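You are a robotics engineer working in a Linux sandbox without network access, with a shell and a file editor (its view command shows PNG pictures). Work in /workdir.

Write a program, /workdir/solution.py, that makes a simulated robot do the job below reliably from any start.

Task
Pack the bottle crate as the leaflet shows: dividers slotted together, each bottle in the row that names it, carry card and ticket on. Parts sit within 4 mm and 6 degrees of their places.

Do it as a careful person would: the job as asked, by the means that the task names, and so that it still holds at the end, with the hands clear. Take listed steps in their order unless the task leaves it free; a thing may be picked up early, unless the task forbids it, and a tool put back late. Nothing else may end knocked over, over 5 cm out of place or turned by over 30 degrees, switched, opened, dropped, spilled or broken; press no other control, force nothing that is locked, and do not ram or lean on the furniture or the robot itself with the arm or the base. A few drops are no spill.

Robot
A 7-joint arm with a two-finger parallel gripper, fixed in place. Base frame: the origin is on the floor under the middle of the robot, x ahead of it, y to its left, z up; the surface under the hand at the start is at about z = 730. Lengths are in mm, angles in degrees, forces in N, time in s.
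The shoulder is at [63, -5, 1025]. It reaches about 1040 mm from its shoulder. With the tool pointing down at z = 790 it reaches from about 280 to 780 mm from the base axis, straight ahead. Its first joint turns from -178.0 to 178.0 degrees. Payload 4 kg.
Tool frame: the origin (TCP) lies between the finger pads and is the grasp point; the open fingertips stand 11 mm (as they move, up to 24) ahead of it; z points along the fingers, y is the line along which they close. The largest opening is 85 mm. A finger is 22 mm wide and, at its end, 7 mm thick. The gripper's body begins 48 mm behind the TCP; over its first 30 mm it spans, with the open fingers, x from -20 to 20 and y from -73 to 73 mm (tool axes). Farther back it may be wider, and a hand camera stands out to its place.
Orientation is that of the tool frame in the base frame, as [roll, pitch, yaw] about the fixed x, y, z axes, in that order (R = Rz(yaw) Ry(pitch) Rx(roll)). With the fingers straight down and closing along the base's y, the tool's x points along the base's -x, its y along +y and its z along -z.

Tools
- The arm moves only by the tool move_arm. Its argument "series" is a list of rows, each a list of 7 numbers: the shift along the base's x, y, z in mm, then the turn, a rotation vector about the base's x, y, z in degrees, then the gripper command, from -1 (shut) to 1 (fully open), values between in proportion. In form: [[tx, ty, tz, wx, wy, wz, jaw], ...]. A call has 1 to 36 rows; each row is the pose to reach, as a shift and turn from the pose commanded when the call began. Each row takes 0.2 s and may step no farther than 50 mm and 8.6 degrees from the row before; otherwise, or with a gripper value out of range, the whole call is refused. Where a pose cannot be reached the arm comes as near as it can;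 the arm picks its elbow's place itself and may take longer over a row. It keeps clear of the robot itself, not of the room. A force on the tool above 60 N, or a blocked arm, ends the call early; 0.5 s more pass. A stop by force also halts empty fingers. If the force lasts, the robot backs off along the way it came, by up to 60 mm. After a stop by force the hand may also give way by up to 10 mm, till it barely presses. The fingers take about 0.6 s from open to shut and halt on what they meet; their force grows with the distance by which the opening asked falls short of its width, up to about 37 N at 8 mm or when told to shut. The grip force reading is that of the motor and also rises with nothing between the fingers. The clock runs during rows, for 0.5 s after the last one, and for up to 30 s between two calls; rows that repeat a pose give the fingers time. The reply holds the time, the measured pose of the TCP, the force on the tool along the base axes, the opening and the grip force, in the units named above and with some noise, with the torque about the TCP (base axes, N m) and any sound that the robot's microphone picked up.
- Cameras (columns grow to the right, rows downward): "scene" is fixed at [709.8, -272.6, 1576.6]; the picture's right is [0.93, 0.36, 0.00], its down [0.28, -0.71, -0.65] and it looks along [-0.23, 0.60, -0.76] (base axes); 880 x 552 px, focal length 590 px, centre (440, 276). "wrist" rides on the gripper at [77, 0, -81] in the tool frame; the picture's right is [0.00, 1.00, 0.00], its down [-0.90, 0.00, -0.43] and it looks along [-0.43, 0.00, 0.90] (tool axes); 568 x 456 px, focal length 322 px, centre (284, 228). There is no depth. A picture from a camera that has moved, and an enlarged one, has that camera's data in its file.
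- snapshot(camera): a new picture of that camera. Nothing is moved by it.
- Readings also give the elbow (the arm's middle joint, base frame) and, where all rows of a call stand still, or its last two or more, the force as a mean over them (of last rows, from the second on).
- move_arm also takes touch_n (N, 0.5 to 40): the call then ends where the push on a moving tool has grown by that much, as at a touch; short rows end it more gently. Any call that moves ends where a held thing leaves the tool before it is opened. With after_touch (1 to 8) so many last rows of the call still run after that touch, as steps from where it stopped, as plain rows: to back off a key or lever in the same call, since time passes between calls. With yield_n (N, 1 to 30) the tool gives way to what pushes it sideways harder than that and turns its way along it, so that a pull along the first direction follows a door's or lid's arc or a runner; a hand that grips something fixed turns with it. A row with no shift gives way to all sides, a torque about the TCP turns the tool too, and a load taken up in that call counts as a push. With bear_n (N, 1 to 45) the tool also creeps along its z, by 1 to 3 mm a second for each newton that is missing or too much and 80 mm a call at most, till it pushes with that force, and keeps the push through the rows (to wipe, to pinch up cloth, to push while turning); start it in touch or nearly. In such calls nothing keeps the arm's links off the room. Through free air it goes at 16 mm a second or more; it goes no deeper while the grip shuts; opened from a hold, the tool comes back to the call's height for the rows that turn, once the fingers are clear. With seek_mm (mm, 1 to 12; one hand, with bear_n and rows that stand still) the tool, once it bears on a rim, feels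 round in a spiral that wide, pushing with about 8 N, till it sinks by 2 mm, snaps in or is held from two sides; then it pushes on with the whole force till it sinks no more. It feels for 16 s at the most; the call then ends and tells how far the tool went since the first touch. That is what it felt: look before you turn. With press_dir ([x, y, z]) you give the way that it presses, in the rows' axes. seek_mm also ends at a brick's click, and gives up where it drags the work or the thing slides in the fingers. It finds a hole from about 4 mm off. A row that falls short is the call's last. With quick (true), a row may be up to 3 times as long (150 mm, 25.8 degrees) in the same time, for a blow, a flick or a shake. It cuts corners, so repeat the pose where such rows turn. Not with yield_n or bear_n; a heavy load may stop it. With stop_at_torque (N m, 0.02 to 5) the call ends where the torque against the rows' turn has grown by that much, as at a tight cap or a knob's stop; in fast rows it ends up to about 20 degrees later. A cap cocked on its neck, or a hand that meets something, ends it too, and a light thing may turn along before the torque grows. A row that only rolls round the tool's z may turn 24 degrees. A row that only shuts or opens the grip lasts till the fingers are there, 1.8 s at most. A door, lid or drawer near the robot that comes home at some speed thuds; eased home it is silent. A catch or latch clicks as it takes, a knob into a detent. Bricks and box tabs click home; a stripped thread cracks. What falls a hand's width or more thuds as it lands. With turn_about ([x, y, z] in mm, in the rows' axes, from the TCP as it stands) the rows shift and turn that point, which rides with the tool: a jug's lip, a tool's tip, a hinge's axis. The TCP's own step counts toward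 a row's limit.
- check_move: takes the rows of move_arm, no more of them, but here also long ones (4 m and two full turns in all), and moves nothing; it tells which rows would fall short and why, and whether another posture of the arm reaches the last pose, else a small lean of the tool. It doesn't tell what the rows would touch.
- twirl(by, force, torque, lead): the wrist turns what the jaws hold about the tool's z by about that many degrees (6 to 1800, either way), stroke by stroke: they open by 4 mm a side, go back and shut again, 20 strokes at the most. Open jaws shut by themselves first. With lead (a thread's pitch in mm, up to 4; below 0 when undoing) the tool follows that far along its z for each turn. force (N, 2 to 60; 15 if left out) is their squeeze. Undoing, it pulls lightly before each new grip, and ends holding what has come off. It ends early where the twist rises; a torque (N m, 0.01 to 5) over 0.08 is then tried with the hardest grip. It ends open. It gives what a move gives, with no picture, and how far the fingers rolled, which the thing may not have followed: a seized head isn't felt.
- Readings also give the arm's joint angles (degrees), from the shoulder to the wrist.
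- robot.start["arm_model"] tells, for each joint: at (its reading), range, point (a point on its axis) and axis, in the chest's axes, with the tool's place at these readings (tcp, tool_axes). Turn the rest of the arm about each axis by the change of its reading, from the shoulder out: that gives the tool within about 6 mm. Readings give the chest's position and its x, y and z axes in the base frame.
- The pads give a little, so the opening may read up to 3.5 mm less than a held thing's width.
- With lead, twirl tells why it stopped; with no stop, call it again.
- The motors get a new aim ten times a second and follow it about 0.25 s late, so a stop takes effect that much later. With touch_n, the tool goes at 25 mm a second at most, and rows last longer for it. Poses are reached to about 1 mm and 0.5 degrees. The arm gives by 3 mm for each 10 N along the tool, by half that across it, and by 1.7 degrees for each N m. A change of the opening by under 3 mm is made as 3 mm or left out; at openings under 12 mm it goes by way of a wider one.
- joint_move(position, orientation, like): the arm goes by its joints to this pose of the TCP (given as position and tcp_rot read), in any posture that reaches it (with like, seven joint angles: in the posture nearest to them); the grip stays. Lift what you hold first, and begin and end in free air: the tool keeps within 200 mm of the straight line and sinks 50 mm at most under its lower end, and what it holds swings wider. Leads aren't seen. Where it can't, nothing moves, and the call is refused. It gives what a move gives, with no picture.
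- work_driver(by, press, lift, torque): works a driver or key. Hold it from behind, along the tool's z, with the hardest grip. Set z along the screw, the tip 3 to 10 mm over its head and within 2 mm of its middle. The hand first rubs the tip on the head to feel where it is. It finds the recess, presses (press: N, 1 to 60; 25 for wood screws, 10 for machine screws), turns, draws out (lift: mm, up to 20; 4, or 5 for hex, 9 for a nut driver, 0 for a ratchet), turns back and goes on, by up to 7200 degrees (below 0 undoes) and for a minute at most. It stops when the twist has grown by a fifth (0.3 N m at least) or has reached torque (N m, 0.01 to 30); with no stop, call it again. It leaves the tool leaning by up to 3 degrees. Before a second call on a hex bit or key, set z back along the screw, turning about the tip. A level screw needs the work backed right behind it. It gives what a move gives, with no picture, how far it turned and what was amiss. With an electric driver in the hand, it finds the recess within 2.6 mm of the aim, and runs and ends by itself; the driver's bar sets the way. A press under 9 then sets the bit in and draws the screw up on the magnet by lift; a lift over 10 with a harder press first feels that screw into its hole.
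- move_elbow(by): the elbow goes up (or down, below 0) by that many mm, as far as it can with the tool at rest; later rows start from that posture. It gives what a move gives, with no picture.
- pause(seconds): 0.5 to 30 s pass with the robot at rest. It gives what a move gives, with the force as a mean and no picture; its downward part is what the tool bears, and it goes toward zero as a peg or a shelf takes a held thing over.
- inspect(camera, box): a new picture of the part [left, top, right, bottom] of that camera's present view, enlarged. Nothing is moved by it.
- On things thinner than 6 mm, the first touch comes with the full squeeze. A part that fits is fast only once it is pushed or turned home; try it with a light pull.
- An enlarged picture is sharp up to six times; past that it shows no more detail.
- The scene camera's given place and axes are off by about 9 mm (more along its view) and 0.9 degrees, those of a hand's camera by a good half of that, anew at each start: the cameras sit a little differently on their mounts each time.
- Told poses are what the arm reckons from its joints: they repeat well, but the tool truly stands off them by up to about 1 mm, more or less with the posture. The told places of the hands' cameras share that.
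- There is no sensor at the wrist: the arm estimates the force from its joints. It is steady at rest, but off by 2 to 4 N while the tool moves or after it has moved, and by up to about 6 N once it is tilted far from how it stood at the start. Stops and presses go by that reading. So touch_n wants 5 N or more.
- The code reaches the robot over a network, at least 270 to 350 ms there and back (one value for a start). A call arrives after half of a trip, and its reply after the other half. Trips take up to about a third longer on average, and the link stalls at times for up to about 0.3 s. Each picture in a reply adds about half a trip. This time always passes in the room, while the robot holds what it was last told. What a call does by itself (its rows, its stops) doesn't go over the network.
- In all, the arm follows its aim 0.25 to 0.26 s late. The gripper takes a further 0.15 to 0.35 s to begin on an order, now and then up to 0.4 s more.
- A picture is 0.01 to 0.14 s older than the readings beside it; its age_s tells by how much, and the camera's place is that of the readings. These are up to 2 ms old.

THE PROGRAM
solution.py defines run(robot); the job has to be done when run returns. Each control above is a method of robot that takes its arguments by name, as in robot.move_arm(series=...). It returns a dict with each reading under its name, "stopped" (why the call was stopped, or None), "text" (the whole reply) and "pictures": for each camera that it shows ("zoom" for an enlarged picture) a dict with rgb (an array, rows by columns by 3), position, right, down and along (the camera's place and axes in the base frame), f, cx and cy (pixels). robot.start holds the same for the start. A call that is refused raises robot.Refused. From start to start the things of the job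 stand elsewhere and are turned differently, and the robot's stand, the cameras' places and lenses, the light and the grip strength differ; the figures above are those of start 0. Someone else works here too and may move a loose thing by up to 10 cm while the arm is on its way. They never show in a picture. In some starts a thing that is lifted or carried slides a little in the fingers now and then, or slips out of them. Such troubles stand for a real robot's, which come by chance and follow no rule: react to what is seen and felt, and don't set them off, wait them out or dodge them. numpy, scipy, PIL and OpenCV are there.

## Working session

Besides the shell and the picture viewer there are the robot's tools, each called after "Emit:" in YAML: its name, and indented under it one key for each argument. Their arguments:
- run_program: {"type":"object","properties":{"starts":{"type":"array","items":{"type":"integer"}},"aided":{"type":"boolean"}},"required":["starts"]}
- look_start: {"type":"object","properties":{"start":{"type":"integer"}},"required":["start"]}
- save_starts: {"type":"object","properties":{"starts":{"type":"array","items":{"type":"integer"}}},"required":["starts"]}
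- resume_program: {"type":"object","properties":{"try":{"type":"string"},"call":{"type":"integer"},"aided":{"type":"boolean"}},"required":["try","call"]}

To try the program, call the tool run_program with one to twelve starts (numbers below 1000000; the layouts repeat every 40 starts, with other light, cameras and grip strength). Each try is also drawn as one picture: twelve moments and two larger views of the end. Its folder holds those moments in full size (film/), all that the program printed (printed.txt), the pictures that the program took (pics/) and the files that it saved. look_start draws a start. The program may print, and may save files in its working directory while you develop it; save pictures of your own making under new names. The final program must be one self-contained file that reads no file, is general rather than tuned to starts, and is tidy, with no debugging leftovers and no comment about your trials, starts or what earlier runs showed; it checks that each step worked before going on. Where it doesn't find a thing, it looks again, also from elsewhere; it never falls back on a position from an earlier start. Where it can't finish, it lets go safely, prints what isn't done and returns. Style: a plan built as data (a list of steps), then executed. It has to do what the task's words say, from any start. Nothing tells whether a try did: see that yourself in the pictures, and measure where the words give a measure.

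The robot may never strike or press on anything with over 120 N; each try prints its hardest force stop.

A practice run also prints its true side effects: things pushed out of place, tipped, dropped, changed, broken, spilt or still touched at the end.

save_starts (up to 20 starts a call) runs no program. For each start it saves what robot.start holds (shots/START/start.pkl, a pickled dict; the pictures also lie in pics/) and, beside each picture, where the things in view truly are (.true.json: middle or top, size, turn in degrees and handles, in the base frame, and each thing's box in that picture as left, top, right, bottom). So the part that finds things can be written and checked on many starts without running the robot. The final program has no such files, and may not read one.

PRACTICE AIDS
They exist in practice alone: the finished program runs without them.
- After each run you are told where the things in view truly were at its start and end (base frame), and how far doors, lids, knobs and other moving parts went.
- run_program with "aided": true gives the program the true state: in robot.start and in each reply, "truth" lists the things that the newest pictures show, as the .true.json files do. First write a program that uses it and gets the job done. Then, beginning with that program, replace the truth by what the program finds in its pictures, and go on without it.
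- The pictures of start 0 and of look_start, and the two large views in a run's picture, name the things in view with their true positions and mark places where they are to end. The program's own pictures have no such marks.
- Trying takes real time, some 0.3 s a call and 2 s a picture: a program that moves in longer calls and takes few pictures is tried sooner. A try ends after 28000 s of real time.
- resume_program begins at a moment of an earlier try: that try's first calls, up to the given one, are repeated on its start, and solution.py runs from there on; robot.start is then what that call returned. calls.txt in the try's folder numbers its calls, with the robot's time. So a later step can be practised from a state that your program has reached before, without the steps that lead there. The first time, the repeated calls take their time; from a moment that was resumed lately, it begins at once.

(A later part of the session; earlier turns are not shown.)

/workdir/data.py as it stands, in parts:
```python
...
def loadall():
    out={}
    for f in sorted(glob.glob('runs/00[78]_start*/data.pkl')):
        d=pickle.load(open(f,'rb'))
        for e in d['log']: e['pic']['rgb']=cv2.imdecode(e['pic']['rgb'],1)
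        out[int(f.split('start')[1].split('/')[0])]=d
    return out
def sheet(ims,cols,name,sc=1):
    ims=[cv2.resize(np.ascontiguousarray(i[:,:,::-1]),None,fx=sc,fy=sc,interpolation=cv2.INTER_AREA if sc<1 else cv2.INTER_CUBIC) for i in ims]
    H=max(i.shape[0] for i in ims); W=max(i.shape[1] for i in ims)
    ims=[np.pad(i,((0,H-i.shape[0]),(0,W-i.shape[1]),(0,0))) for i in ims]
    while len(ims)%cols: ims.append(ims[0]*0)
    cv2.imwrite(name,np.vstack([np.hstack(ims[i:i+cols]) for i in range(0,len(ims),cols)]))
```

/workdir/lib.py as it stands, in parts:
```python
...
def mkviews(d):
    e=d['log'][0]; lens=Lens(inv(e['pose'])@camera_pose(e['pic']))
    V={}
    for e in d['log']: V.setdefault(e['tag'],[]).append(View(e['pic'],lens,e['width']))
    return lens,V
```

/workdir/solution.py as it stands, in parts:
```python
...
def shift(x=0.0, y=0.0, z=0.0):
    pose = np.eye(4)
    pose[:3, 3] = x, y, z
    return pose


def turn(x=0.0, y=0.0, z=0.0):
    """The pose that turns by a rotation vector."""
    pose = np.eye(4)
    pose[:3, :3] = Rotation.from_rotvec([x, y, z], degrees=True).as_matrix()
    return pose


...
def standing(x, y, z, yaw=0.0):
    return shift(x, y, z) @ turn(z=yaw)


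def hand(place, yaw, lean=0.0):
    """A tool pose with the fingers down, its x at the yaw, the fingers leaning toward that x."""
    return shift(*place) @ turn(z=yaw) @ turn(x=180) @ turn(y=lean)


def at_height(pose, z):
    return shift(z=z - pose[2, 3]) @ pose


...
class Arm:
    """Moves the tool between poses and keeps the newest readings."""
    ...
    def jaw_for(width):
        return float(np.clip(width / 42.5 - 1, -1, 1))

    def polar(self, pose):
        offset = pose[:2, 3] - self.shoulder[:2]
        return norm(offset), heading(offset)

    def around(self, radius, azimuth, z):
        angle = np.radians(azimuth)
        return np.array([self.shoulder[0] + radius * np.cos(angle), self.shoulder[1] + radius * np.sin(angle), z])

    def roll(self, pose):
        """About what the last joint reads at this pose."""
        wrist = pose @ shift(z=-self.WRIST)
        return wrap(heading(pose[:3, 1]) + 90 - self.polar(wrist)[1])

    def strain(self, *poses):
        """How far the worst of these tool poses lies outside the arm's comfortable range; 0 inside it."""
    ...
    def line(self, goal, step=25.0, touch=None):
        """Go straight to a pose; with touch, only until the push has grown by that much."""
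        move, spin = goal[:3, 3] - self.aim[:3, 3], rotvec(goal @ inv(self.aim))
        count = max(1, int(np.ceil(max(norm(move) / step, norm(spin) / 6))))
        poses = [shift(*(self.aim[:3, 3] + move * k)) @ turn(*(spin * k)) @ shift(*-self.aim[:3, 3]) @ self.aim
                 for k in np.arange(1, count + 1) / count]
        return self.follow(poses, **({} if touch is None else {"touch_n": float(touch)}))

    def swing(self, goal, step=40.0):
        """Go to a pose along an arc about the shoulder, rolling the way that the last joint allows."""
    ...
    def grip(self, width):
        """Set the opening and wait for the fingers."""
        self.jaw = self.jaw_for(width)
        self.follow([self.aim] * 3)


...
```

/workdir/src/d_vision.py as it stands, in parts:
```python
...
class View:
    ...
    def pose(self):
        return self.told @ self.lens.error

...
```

```bash
cd /workdir && cat src/c_shapes.py src/d_vision.py
```

```text
# ---------------------------------------------------------------- the things
# Each thing's frame stands in the middle of its foot. Its y crosses the part that is gripped.

TABLE, TRAY = 730.0, 734.0       # heights in the base frame
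FLOOR, RIM = 6.0, 100.0          # of the crate, over its foot: inner floor and top of the end walls
POCKET = (0.0, -85.9, 25.0)      # middle of the ticket pocket's mouth; the crate's front is its -y side
ROWS, CELLS = (-75.0, -25.0, 25.0, 75.0), (50.0, 0.0, -50.0)
CAP_HUES = {"olive oil": 108.0, "vinegar": 6.0, "date syrup": 49.0, "rose water": 345.0}


def strokes(lines, spacing=6.0):
    """Points along straight lines, each with its direction: rows of x, y, z, dx, dy, dz."""
    rows = []
    for a, b in np.array(lines, float):
        count = max(1, int(round(norm(b - a) / spacing)))
        rows += [np.r_[a + (b - a) * (k + 0.5) / count, (b - a) / norm(b - a)] for k in range(count)]
    return np.array(rows)


def ring(radius, z, count, x=0.0, y=0.0):
    angle = np.arange(count) * 2 * np.pi / count
    c, s = np.cos(angle), np.sin(angle)
    return np.column_stack([x + radius * c, y + radius * s, np.full(count, z), -s, c, 0 * c])


def box(xs, ys, zs):
    return np.sort(np.array([xs, ys, zs], float), axis=1).T


def blocked(points, eye, boxes, margin=0.0):
    """Which points are hidden from the eye by one of the boxes, grown by the margin."""
    ray = eye - points
    ray[np.abs(ray) < 1e-9] = 1e-9
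    hidden = np.zeros(len(points), bool)
    for low, high in boxes:
        a, b = (low - margin - points) / ray, (high + margin - points) / ray
        enter, leave = np.minimum(a, b).max(1), np.maximum(a, b).min(1)
        hidden |= (enter < leave) & (leave > 0) & (enter < 1)
    return hidden


class Shape:
    """Edges to look for, boxes that hide what lies behind them, and the level edges that mark it from afar."""

    def __init__(self, name, height, edges, boxes, outline):
        self.name, self.height, self.edges, self.boxes, self.outline = name, height, edges, boxes, outline

    def seen_from(self, eye):
        return self.edges[~blocked(self.edges[:, :3], eye, self.boxes, -0.25)]


class Bottle(Shape):
    """A round thing, whose edges depend on where it is seen from."""

    BODY, CAP, CAP_FOOT = 21.7, 12.1, 97.0

    def __init__(self):
        boxes = [box((-21, 21), (-21, 21), (0, 76)), box((-12, 12), (-12, 12), (76, 117))]
        super().__init__("bottle", 117.0, None, boxes, None)
        self.bands = np.vstack([ring(self.BODY, z, 28) for z in (24.0, 56.5, 66.0)])
        self.foot, self.top = ring(self.CAP, self.CAP_FOOT, 36), ring(self.CAP - 0.3, 116.0, 36)

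    def seen_from(self, eye):
        def facing(edges):
            return ((eye[:2] - edges[:, :2]) * edges[:, :2]).sum(1) / norm(edges[:, :2], axis=1)

        parts = [self.bands[facing(self.bands) > 6], self.foot[facing(self.foot) > 0], self.top[facing(self.top) < 0]]
        for radius, low, high in ((self.BODY, 22, 64), (self.CAP, 99, 114)):
            if norm(eye[:2]) > 1.5 * radius:
                for side in (-1, 1):
                    angle = np.radians(heading(eye)) + side * np.arccos(radius / norm(eye[:2]))
                    x, y = radius * np.cos(angle), radius * np.sin(angle)
                    parts.append(strokes([[(x, y, low), (x, y, high)]], 5.0))
        return np.vstack(parts)


def crate_shape():
    top, rest, boxes = [], [], [box((-34, 34), (-90.3, -81.5), (0, 25))]
    for s in (-1, 1):
        top += [[(-98, s * y, 57.5), (98, s * y, 57.5)] for y in (73.5, 81.5)]
        top += [[(s * 108.5, -73.5, RIM), (s * 108.5, 73.5, RIM)]]
        top += [[(s * 98.5, a, RIM), (s * 98.5, b, RIM)] for a, b in ((-73.5, -30), (-20, 20), (30, 73.5))]
        rest += [[(s * 98.5, -73.5, FLOOR), (s * 98.5, 73.5, FLOOR)], [(-98, s * 73.5, FLOOR), (98, s * 73.5, FLOOR)]]
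        boxes += [box((s * 98.5, s * 108.5), (-73.5, 73.5), (0, RIM)), box((-108.5, 108.5), (s * 73.5, s * 81.5), (0, 57.5))]
        for t in (-1, 1):
            rest += [[(s * 98.5, t * 73.5, FLOOR), (s * 98.5, t * 73.5, RIM)]]
            rest += [[(s * 98.5, t * 73.5, RIM), (s * 108.5, t * 73.5, RIM)]]
            rest += [[(s * 98.5, t * y, FLOOR), (s * 98.5, t * y, 94)] for y in (23.2, 26.8)]
    return Shape("crate", RIM, strokes(top + rest), boxes, strokes(top + rest[0:2] + rest[10:12], 9.0))


def plate_shape(name, length, thickness, height, slots=(), from_top=False):
    """An upright plate, with slots to half its height from its top or from its foot."""
    x, y = length / 2, thickness / 2
    stops = [-x] + [slot + side * 5 for slot in (slots if from_top else ()) for side in (-1, 1)] + [x]
    top, ends, rest = [], [], []
    for a, b in zip(stops[::2], stops[1::2]):
        top += [[(a, s * y, height), (b, s * y, height)] for s in (-1, 1)]
    for s in (-1, 1):
        ends += [[(s * x, -0.6 * y, height), (s * x, 0.6 * y, height)]]
        for t in (-1, 1):
            rest += [[(s * x, t * y, 6), (s * x, t * y, height)]]
            low, high = (height / 2 + 2, height - 5) if from_top else (5, height / 2 - 2)
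            rest += [[(slot + s * 1.8, t * y, low), (slot + s * 1.8, t * y, high)] for slot in slots]
    edges = np.vstack([strokes(top + rest), strokes(ends, 0.25)])
    outline = np.vstack([strokes(top, 8.0), strokes(ends, 0.6)])
    return Shape(name, height, edges, [box((-x, x), (-y, y), (0, height))], outline)


def card_shape():
    holes = [ring(15.7, 3.0, 14, x, y) for x in CELLS for y in ROWS]
    rim = [[(s * 73.5, -108.5, 3), (s * 73.5, 108.5, 3)] for s in (-1, 1)]
    rim += [[(-73.5, s * 108.5, 3), (73.5, s * 108.5, 3)] for s in (-1, 1)]
    flat = np.vstack(holes + [strokes(rim, 12.0)])
    handle = strokes([[(-45, s * 3, 62), (45, s * 3, 62)] for s in (-1, 1)])
    boxes = [box((-73.5, 73.5), (-108.5, 108.5), (0, 3)), box((-60, 60), (-3, 3), (3, 32)), box((-52, 52), (-3, 3), (32, 62))]
    return Shape("carry card", 62.0, np.vstack([flat, handle]), boxes, flat[::2])


CRATE, CARD, BOTTLE = crate_shape(), card_shape(), Bottle()
LONG = plate_shape("long divider", 205, 3, 66, (-50, 0, 50), from_top=True)
SHORT = plate_shape("short divider", 145, 3, 66, (-25, 25))
TICKET = plate_shape("ticket", 60, 2, 44)


def gripper_boxes(width):
    """Boxes in the tool frame that cover the fingers and their links at this opening."""
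    inner, tip = max(width, 0) / 2, 25 - 13 * (width / 85) ** 2
    boxes = [box((-24, 24), (-75, 75), (-110, -44))]
    for s in (-1, 1):
        boxes += [box((-12, 12), (s * inner, s * (inner + 14)), (tip - 40, tip)),
                  box((-20, 20), (s * (inner + 1), s * (inner + 46)), (-50, tip - 33))]
    return boxes


# ---------------------------------------------------------------- seeing

Fit = namedtuple("Fit", "pose support count")     # support: the share of its visible edges that were found
ON_TABLE, IN_HAND = (0, 1, 5), (0, 2, 4)          # the parts of a twist that a fit may change


class Lens:
    """Where the hand camera is told to sit on the tool, and how far it truly sits off that."""

    def __init__(self, mount):
        self.mount, self.error = mount, np.eye(4)


def camera_pose(picture):
    pose = shift(*picture["position"])
    u, _, v = np.linalg.svd(np.column_stack([picture["right"], picture["down"], picture["along"]]))
    pose[:3, :3] = u @ v
    return pose


class View:
    """A picture from the hand camera."""

    def __init__(self, picture, lens, width):
        self.lens, self.told = lens, camera_pose(picture)
        self.tool = self.told @ inv(lens.mount)
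        self.fingers = gripper_boxes(width)
        self.f, self.centre = picture["f"], np.array([picture["cx"], picture["cy"]]) - 0.5
        self.rgb = np.ascontiguousarray(picture["rgb"])
        self.size = np.array(self.rgb.shape[1::-1])
        self.tones = cv2.GaussianBlur(np.log(self.rgb.astype(np.float32) + 40), (0, 0), 0.7)

    @property
    def pose(self):
        return self.told @ self.lens.error

    @property
    def eye(self):
        return self.pose[:3, 3]

    def project(self, points):
        local = apply(inv(self.pose), points)
        return local[..., :2] / np.maximum(local[..., 2:], 1.0) * self.f + self.centre

    def shows(self, points, others=()):
        """Which points are in the picture and not behind the fingers or other things (shape, pose)."""
        pixels = self.project(points)
        seen = ((pixels > 4) & (pixels < self.size - 5)).all(1)
        for boxes, pose in [(self.fingers, self.tool)] + [(shape.boxes, pose) for shape, pose in others]:
            back = inv(pose)
            seen[seen] = ~blocked(apply(back, points[seen]), apply(back, self.eye), boxes, -0.25)
        return seen

    def sample(self, image, pixels):
        pixels = np.asarray(pixels, np.float32)
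        return cv2.remap(image, pixels[..., 0], pixels[..., 1], cv2.INTER_LINEAR, borderMode=cv2.BORDER_REPLICATE)

    def colour(self, points):
        return np.median(self.sample(self.rgb, self.project(points)[None])[0], axis=0)


class Edges:
    """The steps in colour that one picture shows across a shape's edges, near where these are expected."""

    STEP = 0.5      # pixels between samples

    def __init__(self, view, shape, pose, others, reach):
        self.view = view
        edges = shape.seen_from(apply(inv(pose), view.eye))
        points, along = apply(pose, edges[:, :3]), edges[:, 3:] @ pose[:3, :3].T
        pixels = view.project(points)
        tangent = view.project(points + along) - pixels
        depth = np.maximum(apply(inv(view.pose), points)[:, 2], 1.0)
        keep = view.shows(points, others) & (norm(tangent, axis=1) > 0.12 * view.f / depth)
        self.local, self.points, self.pixels = edges[keep, :3], points[keep], pixels[keep]
        self.scale = view.f / depth[keep]
        tangent = tangent[keep] / norm(tangent[keep], axis=1, keepdims=True)
        self.normal = tangent[:, ::-1] * [1, -1]
        self.count = int(keep.sum())
        if not self.count:
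            return
        half = int(min(reach * self.scale.max() + 3, 70) / self.STEP)
        self.offsets = np.arange(-half, half + 1) * self.STEP
        across = self.pixels[:, None] + self.normal[:, None] * self.offsets[None, :, None]
        strips = [view.sample(view.tones, across + k * tangent[:, None]) for k in (-1.5, 0, 1.5)]
        slope = norm(np.gradient(sum(strips) / 3, self.STEP, axis=1), axis=2)
        crooked = norm(strips[2] - strips[0], axis=2) / 3
        peak = np.zeros(slope.shape, bool)
        peak[:, 1:-1] = (slope[:, 1:-1] > slope[:, :-2]) & (slope[:, 1:-1] >= slope[:, 2:])
        clear = np.maximum(slope - 0.7 * crooked - 0.006, 0)
        strength = peak * clear / (clear + 0.025) * np.sqrt(slope / (maximum_filter(slope, (1, 13)) + 1e-6))
        best = np.argsort(-strength, axis=1)[:, :8]
        rows = np.arange(self.count)[:, None]
        a, b, c = (slope[rows, np.clip(best + k, 0, 2 * half)] for k in (-1, 0, 1))
        self.found = self.offsets[best] + self.STEP * np.clip(0.5 * (a - c) / np.minimum(a - 2 * b + c, -1e-9), -1, 1)
        self.strength = strength[rows, best]

    def slopes(self, frame):
        """Pixels that each point moves across its edge, for each part of a twist of the shape in that frame."""
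        camera = self.view.pose
        local = apply(inv(camera), self.points)
        push = np.column_stack([self.normal, -(self.normal * local[:, :2]).sum(1) / local[:, 2]]) * self.scale[:, None]
        push = push @ camera[:3, :3].T @ frame[:3, :3]
        return np.hstack([push, np.radians(np.cross(apply(inv(frame), self.points), push))])

    def nearest(self, moved, blur):
        """For points moved by so many pixels: the offset of the likeliest step, and how well it fits."""
        merit = self.strength * np.exp(-0.5 * ((self.found - moved[:, None]) / blur[:, None]) ** 2)
        rows, best = np.arange(self.count), merit.argmax(1)
        return self.found[rows, best], merit[rows, best]

    def blur(self, mm):
        return np.hypot(0.7, mm * self.scale)

    def merit(self, moves, mm):
        """The summed fit for many sets of moves (one set a row)."""
        spread = (self.found[:, None] - self.offsets[None, :, None]) / self.blur(mm)[:, None, None]
        table = (self.strength[:, None] * np.exp(-0.5 * spread ** 2)).max(2).astype(np.float32)
        index = np.clip(np.rint((moves - self.offsets[0]) / self.STEP).astype(np.int32), 0, len(self.offsets) - 1)
        return table[np.arange(self.count), index].sum(1)


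def gather(views, shape, pose, others, reach):
    return [edges for edges in (Edges(view, shape, pose, others, reach) for view in views) if edges.count]


def fit(views, shape, pose, others=(), free=ON_TABLE, span=(5.0, 5.0, 3.0), pivot=None):
    """The pose near the given one at which the shape's edges lie best on the pictures.

    The first three free parts of a twist about the pivot are searched over the span; then all are refined.
    """
    pivot = np.eye(4) if pivot is None else pivot
    free = list(free)
    sizes = np.r_[span, np.ones(len(free) - len(span))]
    arm_length = 120.0 if shape.outline is None else np.abs(shape.outline[:, :2]).max()

    def moved(amounts):
        six = np.zeros(6)
        six[free[:len(amounts)]] = amounts
        return pose @ pivot @ twist(six) @ inv(pivot)

    reaches = [size * (1 if part < 3 else np.radians(arm_length)) for part, size in zip(free[:3], sizes)]
    sets = gather(views, shape, pose, others, norm(reaches))
    if sum(edges.count for edges in sets) < 12:
        return Fit(pose, 0.0, 0)
    pitch = max(0.7, np.prod(reaches) ** (1 / len(reaches)) / 10)
    grid = np.array(list(itertools.product(*[np.linspace(-size, size, 2 * int(np.ceil(reach / pitch)) + 1)
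                                             for size, reach in zip(sizes, reaches)])), np.float32)
    merit = sum(edges.merit(grid @ edges.slopes(pose @ pivot)[:, free[:3]].T.astype(np.float32), 0.6 * pitch)
                for edges in sets)
    pose = moved(grid[np.argmax(merit - 0.3 * ((grid / sizes[:grid.shape[1]]) ** 2).sum(1))])

    for mm in (0.8, 0.4, 0.25):
        sets = gather(views, shape, pose, others, 2.5)
        if sum(edges.count for edges in sets) < 12:
            return Fit(pose, 0.0, 0)
        slopes = [edges.slopes(pose @ pivot)[:, free] for edges in sets]
        amounts, merit = refine(sets, slopes, sizes, mm)
        pose = moved(amounts)
    return Fit(pose, float(np.mean(merit > 0.2)), len(merit))


def refine(sets, slopes, sizes, mm):
    """Weighted least squares that draws the points onto their likeliest steps."""
    amounts, stacked = np.zeros(len(sizes)), np.vstack(slopes)
    blur = np.concatenate([edges.blur(mm) for edges in sets])
    for _ in range(6):
        pairs = [edges.nearest(slope @ amounts, edges.blur(mm)) for edges, slope in zip(sets, slopes)]
        wanted, merit = (np.concatenate(column) for column in zip(*pairs))
        weighted = stacked.T * merit / blur ** 2
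        amounts = np.linalg.solve(weighted @ stacked + np.diag(1 / np.square(sizes)), weighted @ wanted)
    return amounts, merit


def calibrate(lens, groups):
    """Find the camera's error from things at rest, each seen from several sides.

    groups: (views, shape, pose) for each thing. Returns the refined poses and each view's support.
    """
    poses = [pose for _, _, pose in groups]
    sizes = np.array([6.0] * 3 + [0.7] * 3 + [10.0, 10.0, 0.05, 5.0] * len(groups))

    def slopes(edges, group):
        rows = np.zeros((edges.count, len(sizes)))
        rows[:, :6] = -edges.slopes(edges.view.pose)
        rows[:, 6 + 4 * group:10 + 4 * group] = edges.slopes(poses[group])[:, [0, 1, 2, 5]]
        return rows

    def update(amounts):
        lens.error = lens.error @ twist(amounts[:6])
        for group, (x, y, z, yaw) in enumerate(amounts[6:].reshape(-1, 4)):
            poses[group] = poses[group] @ standing(x, y, z, yaw)

    # Each picture alone tells where the thing seems to be; the error is what makes these agree.
    for _ in range(2):
        rows, wanted = [], []
        for group, (views, shape, _) in enumerate(groups):
            for view in views:
                alone = fit([view], shape, poses[group], span=(14.0, 14.0, 2.5))
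                alone = fit([view], shape, alone.pose, free=(0, 1, 2, 5), span=(2.0, 2.0, 8.0))
                for edges in gather([view], shape, poses[group], (), 1.0) if alone.support > 0.4 else ():
                    rows.append(slopes(edges, group))
                    wanted.append(((view.project(apply(alone.pose, edges.local)) - edges.pixels) * edges.normal).sum(1))
        if not rows:
            break
        rows, wanted = np.vstack(rows), np.concatenate(wanted)
        update(least_squares(lambda x: np.r_[rows @ x - wanted, x / sizes], 0 * sizes, loss="soft_l1").x)
    for mm in (1.0, 0.5, 0.25, 0.25):
        pairs = [(edges, group) for group, (views, shape, _) in enumerate(groups)
                 for edges in gather(views, shape, poses[group], (), 3.0)]
        update(refine([edges for edges, _ in pairs], [slopes(*pair) for pair in pairs], sizes, mm)[0])
    return poses, [float(np.mean(edges.nearest(np.zeros(edges.count), edges.blur(0.25))[1] > 0.2)) for edges, _ in pairs]


class Patch:
    """A square of the table, on which pictures are laid out at a given height."""

    def __init__(self, middle, radius, cell):
        self.cell, self.axis = cell, np.arange(-radius, radius + cell, cell)
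        self.middle = np.array(middle[:2], float)
        self.xy = np.stack(np.meshgrid(self.axis, self.axis, indexing="ij"), -1) + self.middle

    def lay(self, view, image, z, others=()):
        points = np.dstack([self.xy, np.full(self.xy.shape[:2], z)])
        coarse = points[::3, ::3]
        seen = view.shows(coarse.reshape(-1, 3), others).reshape(coarse.shape[:2])
        seen = cv2.erode(seen.astype(np.uint8), np.ones((2, 2))).repeat(3, 0).repeat(3, 1)
        return view.sample(image, view.project(points)), seen[:len(points), :len(points)] > 0

    def peaks(self, score, count, apart):
        """The places of the highest scores, as indices."""
        tops = np.argwhere(score == maximum_filter(score, int(apart / self.cell) | 1))
        return sorted(map(tuple, tops), key=lambda index: -score[index])[:count]


def search(views, shape, z, middle, radius, yaws, count, others=(), cell=2.0, apart=24.0):
    """Likely poses of a shape that stands at height z, by how its outline lies on edges of the right direction."""
    margin = int(norm(shape.outline[:, :2], axis=1).max() / cell) + 2
    patch = Patch(middle, radius + margin * cell, cell)
    size = len(patch.axis) - 2 * margin
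    directions = np.radians(np.arange(12) * 15.0)
    maps = {}
    for level in set(shape.outline[:, 2]):
        total, weight = np.zeros((12,) + patch.xy.shape[:2], np.float32), 0.25
        for view in views:
            tones, seen = patch.lay(view, view.tones, z + level, others)
            if not seen.any():
                continue
            gx, gy = np.gradient(tones, axis=(0, 1))
            xx, yy, xy = (cv2.blur((a * b).sum(2), (2, 2)) for a, b in ((gx, gx), (gy, gy), (gx, gy)))
            steep = np.sqrt(xx + yy) + 1e-6
            for k, angle in enumerate(directions):
                aligned = ((yy - xx) * np.cos(2 * angle) - 2 * xy * np.sin(2 * angle)) / steep ** 2
                total[k] += seen * (np.clip(aligned, 0, 1) ** 2 * steep / (steep + 0.04) - 0.2)
            weight = weight + seen
        maps[level] = (total / weight).astype(np.float32)
    best, best_yaw = np.full((size, size), -np.inf, np.float32), np.zeros((size, size))
    for yaw in yaws:
        turned = turn(z=yaw)
        cells = np.rint(apply(turned, shape.outline[:, :3])[:, :2] / cell).astype(int) + margin
        bins = np.rint((heading(shape.outline[:, 3:5].T) + yaw) / 15).astype(int) % 12
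        score = np.zeros((size, size), np.float32)
        for (i, j), k, level in zip(cells, bins, shape.outline[:, 2]):
            score += maps[level][k, i:i + size, j:j + size]
        best_yaw[score > best] = yaw
        best = np.maximum(best, score)
    return [standing(*patch.xy[i + margin, j + margin], z, best_yaw[i, j]) for i, j in patch.peaks(best, count, apart)]
```

```bash
cd /workdir && cat lib.py data.py t1.py collect.py
```

```text
import glob
for f in sorted(glob.glob('/workdir/src/[a-y]_*.py')): exec(compile(open(f).read(),f,'exec'))
from data import *
import time
np.set_printoptions(suppress=True,linewidth=200,precision=2)
def truthpose(t):
    p=standing(t['centre'][0],t['centre'][1],t['foot_top_z'][0],t['yaw'])
    if 'crate' in t['name']: p=p@shift(y=4.4)
    if 'card' in t['name']: p=p@turn(z=90)
    return p
def err(p,q,per=180):
    d=inv(q)@p; return np.r_[d[:3,3],wrap(yaw_of(d),per)]
def draw(view,things,others=(),sc=1):
    im=cv2.resize(view.rgb,None,fx=sc,fy=sc,interpolation=cv2.INTER_CUBIC)
    for shape,pose in things:
        for e in gather([view],shape,pose,others,2):
            m=e.nearest(np.zeros(e.count),e.blur(.25))[1]
            for u,k in zip(e.pixels,m): cv2.circle(im,tuple(int(x) for x in ((u+.5)*sc-.5)*16),14,(0,255,0) if k>.2 else (255,0,255),-1,cv2.LINE_AA,4)
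    return im
def mkviews(d):
    e=d['log'][0]; lens=Lens(inv(e['pose'])@camera_pose(e['pic']))
    V={}
    for e in d['log']: V.setdefault(e['tag'],[]).append(View(e['pic'],lens,e['width']))
    return lens,V
import pickle,glob,cv2,numpy as np
def loadall():
    out={}
    for f in sorted(glob.glob('runs/00[78]_start*/data.pkl')):
        d=pickle.load(open(f,'rb'))
        for e in d['log']: e['pic']['rgb']=cv2.imdecode(e['pic']['rgb'],1)
        out[int(f.split('start')[1].split('/')[0])]=d
    return out
def sheet(ims,cols,name,sc=1):
    ims=[cv2.resize(np.ascontiguousarray(i[:,:,::-1]),None,fx=sc,fy=sc,interpolation=cv2.INTER_AREA if sc<1 else cv2.INTER_CUBIC) for i in ims]
    H=max(i.shape[0] for i in ims); W=max(i.shape[1] for i in ims)
    ims=[np.pad(i,((0,H-i.shape[0]),(0,W-i.shape[1]),(0,0))) for i in ims]
    while len(ims)%cols: ims.append(ims[0]*0)
    cv2.imwrite(name,np.vstack([np.hstack(ims[i:i+cols]) for i in range(0,len(ims),cols)]))
from lib import *
D=loadall(); errs={}
for s,d in D.items():
    lens,V=mkviews(d); T={}
    for t in d['truth']: T.setdefault(t['name'],[]).append(truthpose(t))
    t0=time.time(); c=[]
    for v in V['survey']:
        mid=apply(v.pose,[0,-60,480])
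        for p in search([v],CRATE,TABLE,mid,260,np.arange(0,180,3),3,cell=3.0):
            f=max((fit([v],CRATE,q,span=(6,6,3)) for q in (p,)),key=lambda f:f.support); c.append(f)
    c.sort(key=lambda f:-f.support*min(1,f.count/350))
    tp=T['bottle crate'][0]
    print(s,round(time.time()-t0,1),[(round(f.support,2),f.count,int(gap(f.pose,tp))) for f in c[:6]])
    p=c[0].pose
    if abs(wrap(yaw_of(p)-yaw_of(tp)))>90: p=p@turn(z=180)
    t0=time.time(); (p,),sup=calibrate(lens,[(V['crate'],CRATE,p)])
    print('   ',round(time.time()-t0,1),lens.error[:3,3],rotvec(lens.error),err(p,tp),np.array(sup))
    e1=lens.error.copy()
    (p,q),sup=calibrate(lens,[(V['crate'],CRATE,p),(V['card']+V['long'],CARD,T['carry card'][0])])
    print('       ',lens.error[:3,3],rotvec(lens.error),err(p,tp),err(q,T['carry card'][0]),np.array(sup))
    errs[s]=lens.error
pickle.dump(errs,open('tmp/errs.pkl','wb'))
import pickle
def run(robot):
    a=Arm(robot); T=robot.start['truth']; log=[]
    def snap(tag):
        r=robot.snapshot(camera='wrist'); p=r['pictures']['wrist']
        log.append(dict(tag=tag,pic={**p,'rgb':cv2.imencode('.png',p['rgb'])[1]},width=a.width,pose=a.pose,truth=r['truth']))
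    def go(g,tag):
        ok=a.swing(g); snap(tag)
        if not ok: print(tag,"short",a.stopped,a.joints)
    a.line(at_height(a.aim,1120))
    for az in range(-55,100,25): go(hand(a.around(540,az,1120),az+90,15),'survey')
    def obj(n): return [standing(t['centre'][0],t['centre'][1],t['foot_top_z'][0],t['yaw']) for t in T if n in t['name']]
    def best(p,yaws,z,back=0):
        c=[hand(p[:3,3]*[1,1,0]+[0,0,z],y,l)@shift(x=back) for y in yaws for l in range(0,46,5)]
        l=[l for y in yaws for l in range(0,46,5)]
        return c[int(np.argmin([a.strain(g)*10+k+abs(a.roll(g))/30 for g,k in zip(c,l)]))]
    for n,i in (('short',0),('long',1),('ticket',0)):
        p=obj(n)[i]; go(best(p,[yaw_of(p),yaw_of(p)+180],950),n)
    p=obj('card')[0]; go(best(p,[yaw_of(p)+90],950),'card')
    p=obj('crate')[0]; y=yaw_of(p)
    a.line(at_height(a.aim,1000))
    for d,z,l in ((0,1000,0),(90,990,20),(180,1000,0),(230,1000,10),(-50,1020,20)):
        g=hand([p[0,3],p[1,3],z],y+d,l); g=shift(*(-np.array([np.cos(np.radians(y+d)),np.sin(np.radians(y+d)),0])*(l*5+10)))@g
        if a.strain(g)<=0: go(g,'crate')
    a.jaw=a.jaw_for(42)
    for i in (0,2,4,5,6):
        p=obj('small')[i]; go(best(p,[a.polar(p)[1]],930),'bottle')
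    pickle.dump(dict(log=log,truth=T,start={k:v for k,v in robot.start.items() if k!='pictures'}),open('data.pkl','wb'))
```

View /workdir/start0/pics/000_scene.png

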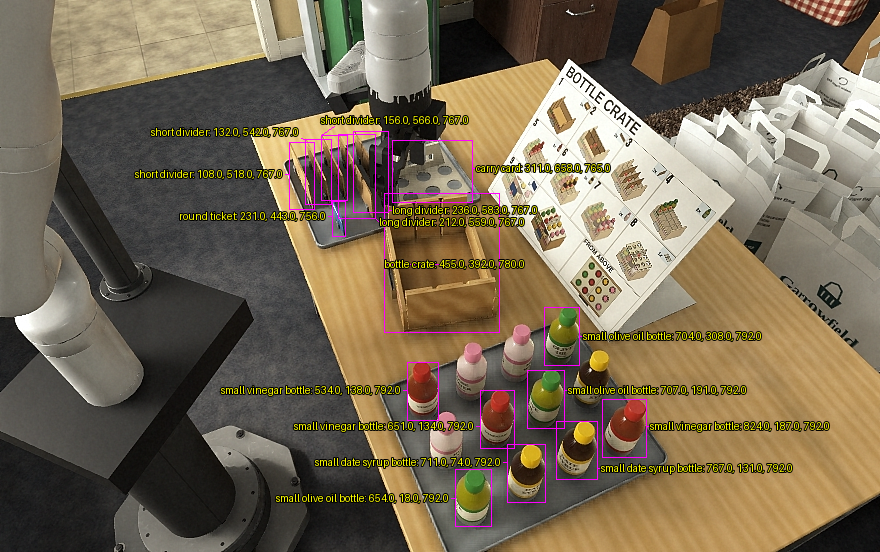

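```bash
cd /workdir && cat > t2.py <<'E'
from lib import *
D=loadall()
d=D[0]; lens,V=mkviews(d)
print({k:len(v) for k,v in V.items()})
for t in d['truth']: print(t)
sheet([v.rgb for v in V['survey']]+[V['short'][0].rgb,V['long'][0].rgb,V['ticket'][0].rgb,V['card'][0].rgb,V['bottle'][0].rgb],4,'tmp/a.png',0.6)
E
python t2.py
```

```text
{'survey': 7, 'short': 1, 'long': 1, 'ticket': 1, 'card': 1, 'crate': 4, 'bottle': 5}
{'name': 'bottle crate', 'centre': [455.0, 392.0, 780.0], 'size': [217.0, 172.0, 100.0], 'yaw': -57.0, 'tilt': 0, 'foot_top_z': [730.0, 830.0]}
{'name': 'short divider', 'centre': [108.0, 518.0, 767.0], 'size': [145.0, 3.0, 66.0], 'yaw': -45.0, 'tilt': 0, 'foot_top_z': [734.0, 800.0]}
{'name': 'short divider', 'centre': [132.0, 542.0, 767.0], 'size': [145.0, 3.0, 66.0], 'yaw': -45.0, 'tilt': 0, 'foot_top_z': [734.0, 800.0]}
{'name': 'short divider', 'centre': [156.0, 566.0, 767.0], 'size': [145.0, 3.0, 66.0], 'yaw': -45.0, 'tilt': 0, 'foot_top_z': [734.0, 800.0]}
{'name': 'long divider', 'centre': [212.0, 559.0, 767.0], 'size': [205.0, 3.0, 66.0], 'yaw': -45.0, 'tilt': 0, 'foot_top_z': [734.0, 800.0]}
{'name': 'long divider', 'centre': [236.0, 583.0, 767.0], 'size': [205.0, 3.0, 66.0], 'yaw': -45.0, 'tilt': 0, 'foot_top_z': [734.0, 800.0]}
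{'name': 'carry card', 'centre': [311.0, 658.0, 765.0], 'size': [217.0, 147.0, 62.0], 'yaw': -45.0, 'tilt': 0, 'foot_top_z': [734.0, 796.0]}
{'name': 'round ticket', 'centre': [231.0, 443.0, 756.0], 'size': [60.0, 2.0, 44.0], 'yaw': -45.0, 'tilt': 0, 'foot_top_z': [734.0, 778.0]}
{'name': 'small olive oil bottle', 'centre': [707.0, 191.0, 792.0], 'size': [44.0, 44.0, 117.0], 'yaw': -146.0, 'tilt': 0, 'foot_top_z': [734.0, 851.0]}
{'name': 'small olive oil bottle', 'centre': [654.0, 18.0, 792.0], 'size': [44.0, 44.0, 117.0], 'yaw': 29.0, 'tilt': 0, 'foot_top_z': [734.0, 851.0]}
{'name': 'small olive oil bottle', 'centre': [704.0, 308.0, 792.0], 'size': [44.0, 44.0, 117.0], 'yaw': -72.0, 'tilt': 0, 'foot_top_z': [734.0, 851.0]}
{'name': 'small vinegar bottle', 'centre': [651.0, 134.0, 792.0], 'size': [44.0, 44.0, 117.0], 'yaw': 103.0, 'tilt': 0, 'foot_top_z': [734.0, 851.0]}
{'name': 'small vinegar bottle', 'centre': [534.0, 138.0, 792.0], 'size': [44.0, 44.0, 117.0], 'yaw': -45.0, 'tilt': 0, 'foot_top_z': [734.0, 851.0]}
{'name': 'small vinegar bottle', 'centre': [824.0, 187.0, 792.0], 'size': [44.0, 44.0, 117.0], 'yaw': 2.0, 'tilt': 0, 'foot_top_z': [734.0, 851.0]}
{'name': 'small date syrup bottle', 'centre': [711.0, 74.0, 792.0], 'size': [44.0, 44.0, 117.0], 'yaw': 140.0, 'tilt': 0, 'foot_top_z': [734.0, 851.0]}
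{'name': 'small date syrup bottle', 'centre': [767.0, 131.0, 792.0], 'size': [44.0, 44.0, 117.0], 'yaw': -109.0, 'tilt': 0, 'foot_top_z': [734.0, 851.0]}
```

View /workdir/tmp/a.png

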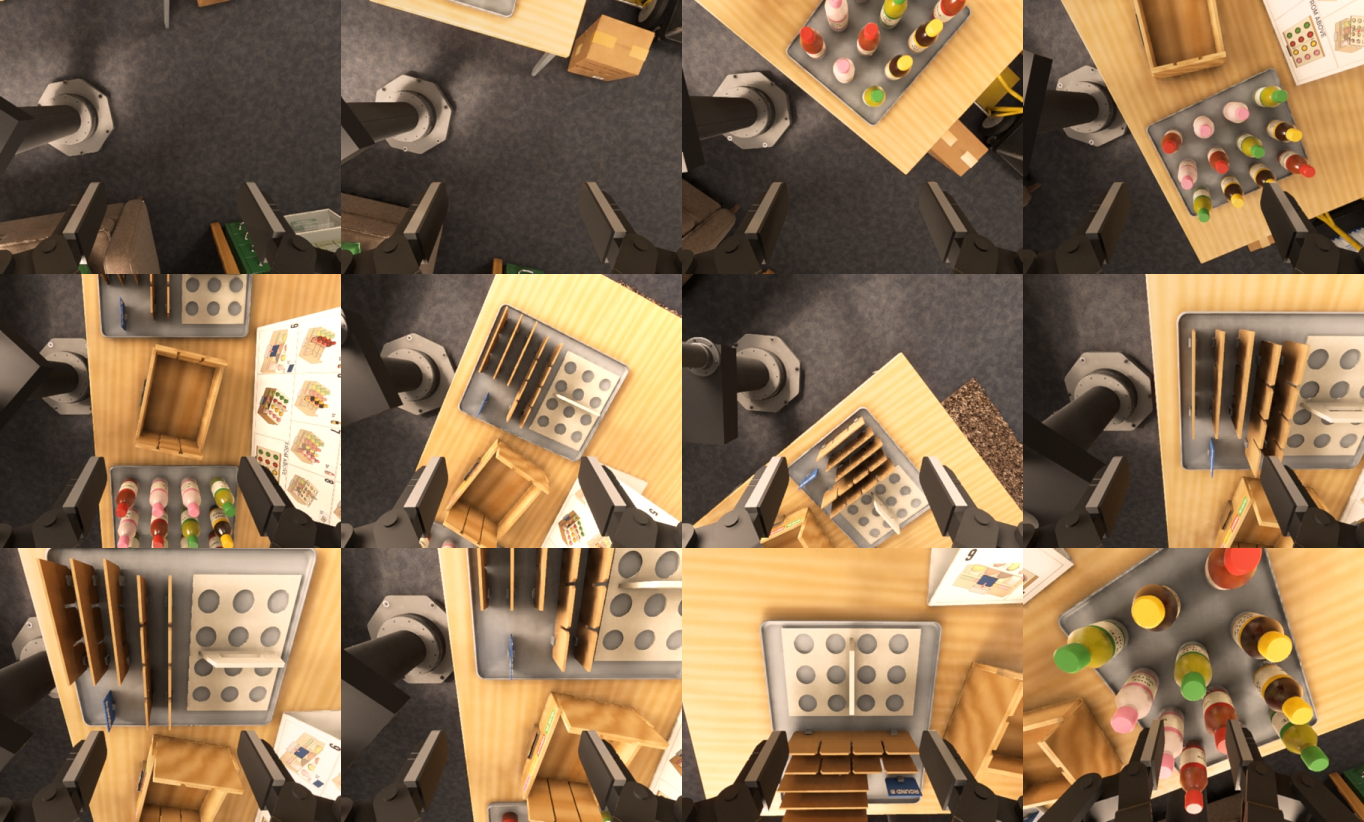

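```bash
cd /workdir && cat > proto.py <<'E'
def run(robot):
    a=Arm(robot); T=robot.start['truth']
    def tp(t):
        p=standing(t['centre'][0],t['centre'][1],t['foot_top_z'][0],t['yaw'])
        if 'crate' in t['name']: p=p@shift(y=4.4)
        if 'card' in t['name']: p=p@turn(z=90)
        return p
    def obj(n,T=T): return [tp(t) for t in T if n in t['name']]
    def say(tag): print(tag,a.stopped,np.round(a.pose[:3,3],1),np.round(a.force,1),a.width,flush=True)
    def snap(): return robot.snapshot(camera='wrist')['truth']
    crate=obj('crate')[0]
    def grasp(shape,depth,flip,lean):
        return hand((0,0,shape.height-depth),flip,lean)@shift(z=-24)
    def move(shape,src,dst,depth,opening,carry=870,free=False):
        opts=[]
        for flip in (range(0,360,15) if free else (0,180)):
            for lean in range(-30,31,5):
                g=grasp(shape,depth,flip,lean)
                for f2 in (range(0,360,15) if free else (0,180)):
                    d=dst@turn(z=f2)
                    st=a.strain(src@g,at_height(src,carry)@g,d@g,at_height(d,carry)@g)
                    opts.append((st*10+abs(lean)+abs(a.roll(src@g))/60+abs(a.roll(d@g))/60,flip,lean,f2))
        c,flip,lean,f2=min(opts); g=grasp(shape,depth,flip,lean); dst=dst@turn(z=f2)
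        print(shape.name,round(c),flip,lean,f2)
        a.jaw=a.jaw_for(opening)
        a.swing(at_height(src,carry-40)@g); snap()
        a.line(shift(z=depth+8)@src@g); a.line(src@g,touch=10); say(' down')
        a.grip(0); say(' grip')
        a.line(shift(z=25)@src@g,step=8); say(' lift'); a.line(at_height(src,carry)@g); snap()
        a.swing(at_height(dst,carry)@g); snap()
        a.line(at_height(dst,840)@g); snap()
        a.line(shift(z=-3)@dst@g,touch=10); say(' in')
        a.grip(opening if shape is not BOTTLE else 34); snap()
        a.line(at_height(a.aim,980)); 
    a.line(at_height(a.aim,1050))
    for p,y in zip(obj('long'),(25,-25)): move(LONG,p,crate@shift(0,y,FLOOR),16,20)
    for p,x in zip(obj('short'),(0,50,-50)): move(SHORT,p,crate@standing(x,0,FLOOR,90),16,20)
    for n,x in zip(('olive','vinegar','syrup','rose'),ROWS):
        ps=obj(n)
        if len(ps)<3:
            m=np.mean([p[:3,3] for p in obj('small')],0); r,az=a.polar(shift(*m))
            a.swing(hand(a.around(540,az,1120),az+90,15)); ps=obj(n,snap())
        for p,y in zip(ps,CELLS): move(BOTTLE,p,crate@shift(x,y,FLOOR),22,40,free=True)
    move(CARD,obj('card')[0],crate@standing(0,0,RIM,90),20,24,carry=880)
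    snap()
E
cat src/[a-y]_*.py proto.py > solution.py
```

```text
(no output)
```

Emit:
run_program:
  starts: [0]
  aided: true

```text
start 0: the program ran to its end; ended at 457 s after 230 calls; force stops 0; side effects: none; picture: runs/009_start0/film.png
truly, at the start (base frame, mm): bottle crate middle [455.0, 392.0, 780.0], turned -57.0 degrees; short divider middle [108.0, 518.0, 767.0], turned -45.0 degrees; short divider middle [132.0, 542.0, 767.0], turned -45.0 degrees; short divider middle [156.0, 566.0, 767.0], turned -45.0 degrees; long divider middle [212.0, 559.0, 767.0], turned -45.0 degrees; long divider middle [236.0, 583.0, 767.0], turned -45.0 degrees; carry card middle [311.0, 658.0, 765.0], turned -45.0 degrees; round ticket middle [231.0, 443.0, 756.0], turned -45.0 degrees; small olive oil bottle middle [707.0, 191.0, 792.0], turned -146.0 degrees; small olive oil bottle middle [654.0, 18.0, 792.0], turned 29.0 degrees; small olive oil bottle middle [704.0, 308.0, 792.0], turned -72.0 degrees; small vinegar bottle middle [651.0, 134.0, 792.0], turned 103.0 degrees; small vinegar bottle middle [534.0, 138.0, 792.0], turned -45.0 degrees; small vinegar bottle middle [824.0, 187.0, 792.0], turned 2.0 degrees; small date syrup bottle middle [711.0, 74.0, 792.0], turned 140.0 degrees; small date syrup bottle middle [767.0, 131.0, 792.0], turned -109.0 degrees
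truly, at the end (base frame, mm): bottle crate middle [455.0, 392.0, 780.0], turned -57.0 degrees; short divider middle [459.0, 394.0, 769.0], turned -147.0 degrees; short divider middle [486.0, 352.0, 769.0], turned -147.0 degrees; long divider middle [480.0, 408.0, 769.0], turned -57.0 degrees; long divider middle [438.0, 381.0, 769.0], turned -57.0 degrees; carry card middle [458.0, 394.0, 861.0], turned -57.0 degrees; round ticket middle [231.0, 443.0, 756.0], turned -45.0 degrees; small olive oil bottle middle [459.0, 484.0, 794.0], turned -117.0 degrees; small olive oil bottle middle [418.0, 457.0, 794.0], turned 78.0 degrees; small olive oil bottle middle [376.0, 430.0, 794.0], turned -57.0 degrees; small vinegar bottle middle [486.0, 442.0, 794.0], turned 138.0 degrees; small vinegar bottle middle [445.0, 415.0, 794.0], turned -12.0 degrees; small vinegar bottle middle [403.0, 388.0, 794.0], turned 33.0 degrees; small date syrup bottle middle [515.0, 401.0, 794.0], turned -177.0 degrees; small date syrup bottle middle [473.0, 373.0, 794.0], turned -72.0 degrees; small date syrup bottle middle [764.0, 247.0, 792.0], turned -35.0 degrees
 [-0.8 -0.3 -0.1] 2.7
 in stopped in row 5: the force on the tool changed by as much as was asked; the commanded pose now lies on the row's line, as far along as the tool got [485.7 352.4 810.2] [-0.9 -0.7  1.8] 2.7
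short divider 1 180 0 180
 down None [156.1 565.4 808. ] [-0.4  0.   1. ] 20.1
 grip None [156.2 565.5 808.5] [-0.4 -0.1  1.2] 2.7
 lift None [156.2 566.3 833. ] [ 0.3  0.  -0.3] 2.7
 in None [432.  436.7 810.2] [-0.5 -0.7  5.7] 2.7
bottle 5 165 5 300
 down None [705.4 190.5 852.9] [ 0.5 -0.6 -0.1] 39.9
 grip None [705.4 190.4 853.2] [ 0.5 -0.5  0.3] 24.9
 lift None [705.2 189.7 878.2] [ 0.7 -0.1 -1.8] 24.9
 in None [458.6 483.2 855.2] [-1.4 -1.3  4.4] 24.9
bottle 0 330 0 135
 down None [654.2  17.8 852.8] [-0.9 -0.5  0.4] 39.9
 grip None [654.4  17.8 852.9] [-0.7 -0.6  0.4] 24.3
 lift None [654.4  18.6 878.1] [ 0.  -0.1 -2.5] 24.3
 in None [418.2 457.2 855. ] [-1.3 -0.2  4.6] 24.3
bottle 15 105 15 0
 down None [698.9 304.9 851.6] [0.  0.  0.6] 39.6
 grip None [698.9 304.8 851.8] [-0.1  0.   0.8] 24.3
 lift None [698.9 304.6 876.9] [-0.1 -0.2 -2.4] 24.3
 in None [372.1 425.3 854. ] [-0.5 -0.3  3.2] 24.3
bottle 0 270 0 195
 down None [651.1 134.  852.2] [ 0.2 -0.4  0.7] 39.6
 grip None [651.1 134.2 853.1] [ 0.5 -0.3  1.3] 24.9
 lift None [651.  134.4 878. ] [ 0.3 -0.3 -2.2] 24.9
 in None [487.4 442.6 854.9] [-0.1 -0.4  3.4] 24.9
bottle 0 60 0 45
 down None [534.3 138.  852.7] [ 0.7  0.  -0.4] 39.9
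 grip None [534.3 138.1 853.1] [0.7 0.2 0. ] 24.3
 lift None [534.3 138.1 878. ] [-0.3 -0.7 -2.1] 24.3
 in None [445.3 415.6 855.1] [-1.1 -1.8  5.8] 24.3
bottle 25 15 25 90
 down None [814.3 184.1 850.3] [ 0.2  0.  -0.1] 39.6
 grip None [814.3 184.2 850.7] [0.  0.1 0.3] 24.3
 lift None [814.6 183.9 875.9] [-0.6 -0.2 -2.4] 24.3
 in None [396.7 381.1 852.9] [-0.1 -1.2  3.9] 24.3
bottle 5 225 5 240
 down None [709.1  73.9 852.8] [-0.1 -0.5 -0.5] 39.9
 grip None [709.   74.3 852.9] [-0.4 -0.1  0. ] 24.9
 lift None [709.   74.2 877.8] [-0.3  0.  -2.7] 24.9
 in None [513.6 399.8 855. ] [-0.8 -1.7  3.9] 24.9
bottle 15 120 15 345
 down None [761.4 130.  851.2] [ 0.3 -0.8 -0.7] 39.9
 grip None [761.5 130.1 851.6] [ 0.3 -0.6 -0.4] 24.9
 lift None [760.8 130.  877. ] [-0.8 -0.4 -2.5] 24.9
 in None [468.5 369.  853.9] [-1.1 -1.2  3.4] 24.9
carry card 11 0 10 0
 down None [308.5 655.6 799.2] [-1.1 -0.1  0.7] 23.7
 grip None [308.4 655.7 799.7] [-0.1 -0.2  1.3] 6.0
 lift None [308.3 655.4 824.6] [-0.6  0.6  0.1] 6.0
 in None [455.8 392.9 895.8] [-1.  -0.5  3.6] 6.0
```

View /workdir/runs/009_start0/film.png

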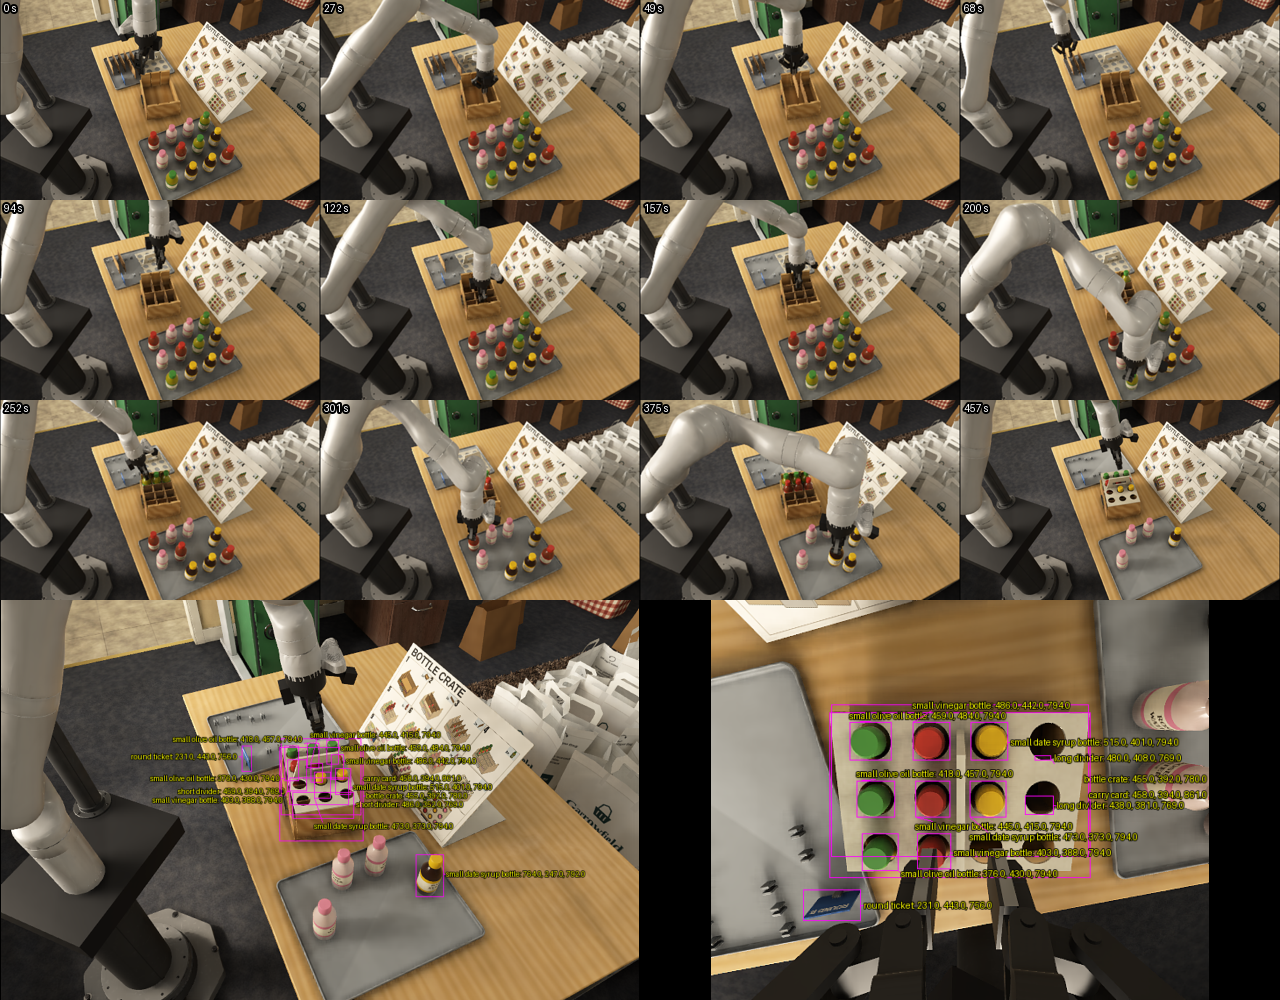

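```bash
cd /workdir && head -32 runs/009_start0/printed.txt | cut -c1-60,130-; ls runs/009_start0 runs/009_start0/pics | head -30; tail -5 runs/009_start0/calls.txt
```

```text
long divider 2 180 0 0
 down None [211.6 559.  808.1] [ 0.4 -0.2  0.9] 20.4
 grip None [211.6 559.  808.1] [ 0.4 -0.1  1. ] 2.7
 lift None [212.  559.1 833.3] [-0.1  0.  -1. ] 2.7
 in None [479.9 408.1 810.2] [ 0.4 -0.2  6.4] 3.3
long divider 2 180 0 0
 down None [236.3 583.1 807.5] [-0.3 -0.7  0.9] 20.1
 grip None [236.4 583.1 808. ] [-0.5 -0.7  1. ] 2.7
 lift None [235.9 583.1 833.1] [-0.2  0.2 -0.4] 2.7
 in None [437.9 381.3 810.2] [-2.1 -0.3  7. ] 3.3
short divider 1 180 0 180
 down None [107.9 517.6 808. ] [-0.5 -0.1 -0.1] 20.1
 grip None [107.9 517.7 808.1] [-0.2  0.   0.4] 2.7
 lift None [107.7 517.9 833.3] [ 0.1  1.1 -0.6] 2.7
 in None [458.8 394.4 809.9] [-0.5 -0.9  5.8] 2.7
short divider 1 180 0 180
 down None [132.2 542.2 807.8] [-0.8 -0.1  0.3] 20.1
 grip None [132.2 542.2 808.1] [-0.7 -0.1  0.5] 2.7
 lift None [131.7 542.2 833.1] [-0.8 -0.3 -0.1] 2.7
 in stopped in row 5: the force on the tool changed by as mur along as the tool got [485.7 352.4 810.2] [-0.9 -0.7  1.8] 2.7
short divider 1 180 0 180
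 down None [156.1 565.4 808. ] [-0.4  0.   1. ] 20.1
 grip None [156.2 565.5 808.5] [-0.4 -0.1  1.2] 2.7
 lift None [156.2 566.3 833. ] [ 0.3  0.  -0.3] 2.7
 in None [432.  436.7 810.2] [-0.5 -0.7  5.7] 2.7
bottle 5 165 5 300
 down None [705.4 190.5 852.9] [ 0.5 -0.6 -0.1] 39.9
 grip None [705.4 190.4 853.2] [ 0.5 -0.5  0.3] 24.9
 lift None [705.2 189.7 878.2] [ 0.7 -0.1 -1.8] 24.9
 in None [458.6 483.2 855.2] [-1.4 -1.3  4.4] 24.9
bottle 0 330 0 135
 down None [654.2  17.8 852.8] [-0.9 -0.5  0.4] 39.9
runs/009_start0:
calls.txt
film
film.png
pics
printed.txt
solution.py

runs/009_start0/pics:
000_scene.json
000_scene.png
000_wrist.json
000_wrist.png
003_wrist.json
003_wrist.png
011_wrist.json
011_wrist.png
014_wrist.json
014_wrist.png
016_wrist.json
016_wrist.png
020_wrist.json
020_wrist.png
024_wrist.json
024_wrist.png
032_wrist.json
032_wrist.png
035_wrist.json
035_wrist.png
037_wrist.json
226 451.5 s move_arm
227 454.0 s move_arm
228 454.3 s snapshot
229 456.5 s move_arm
230 457.0 s snapshot
```

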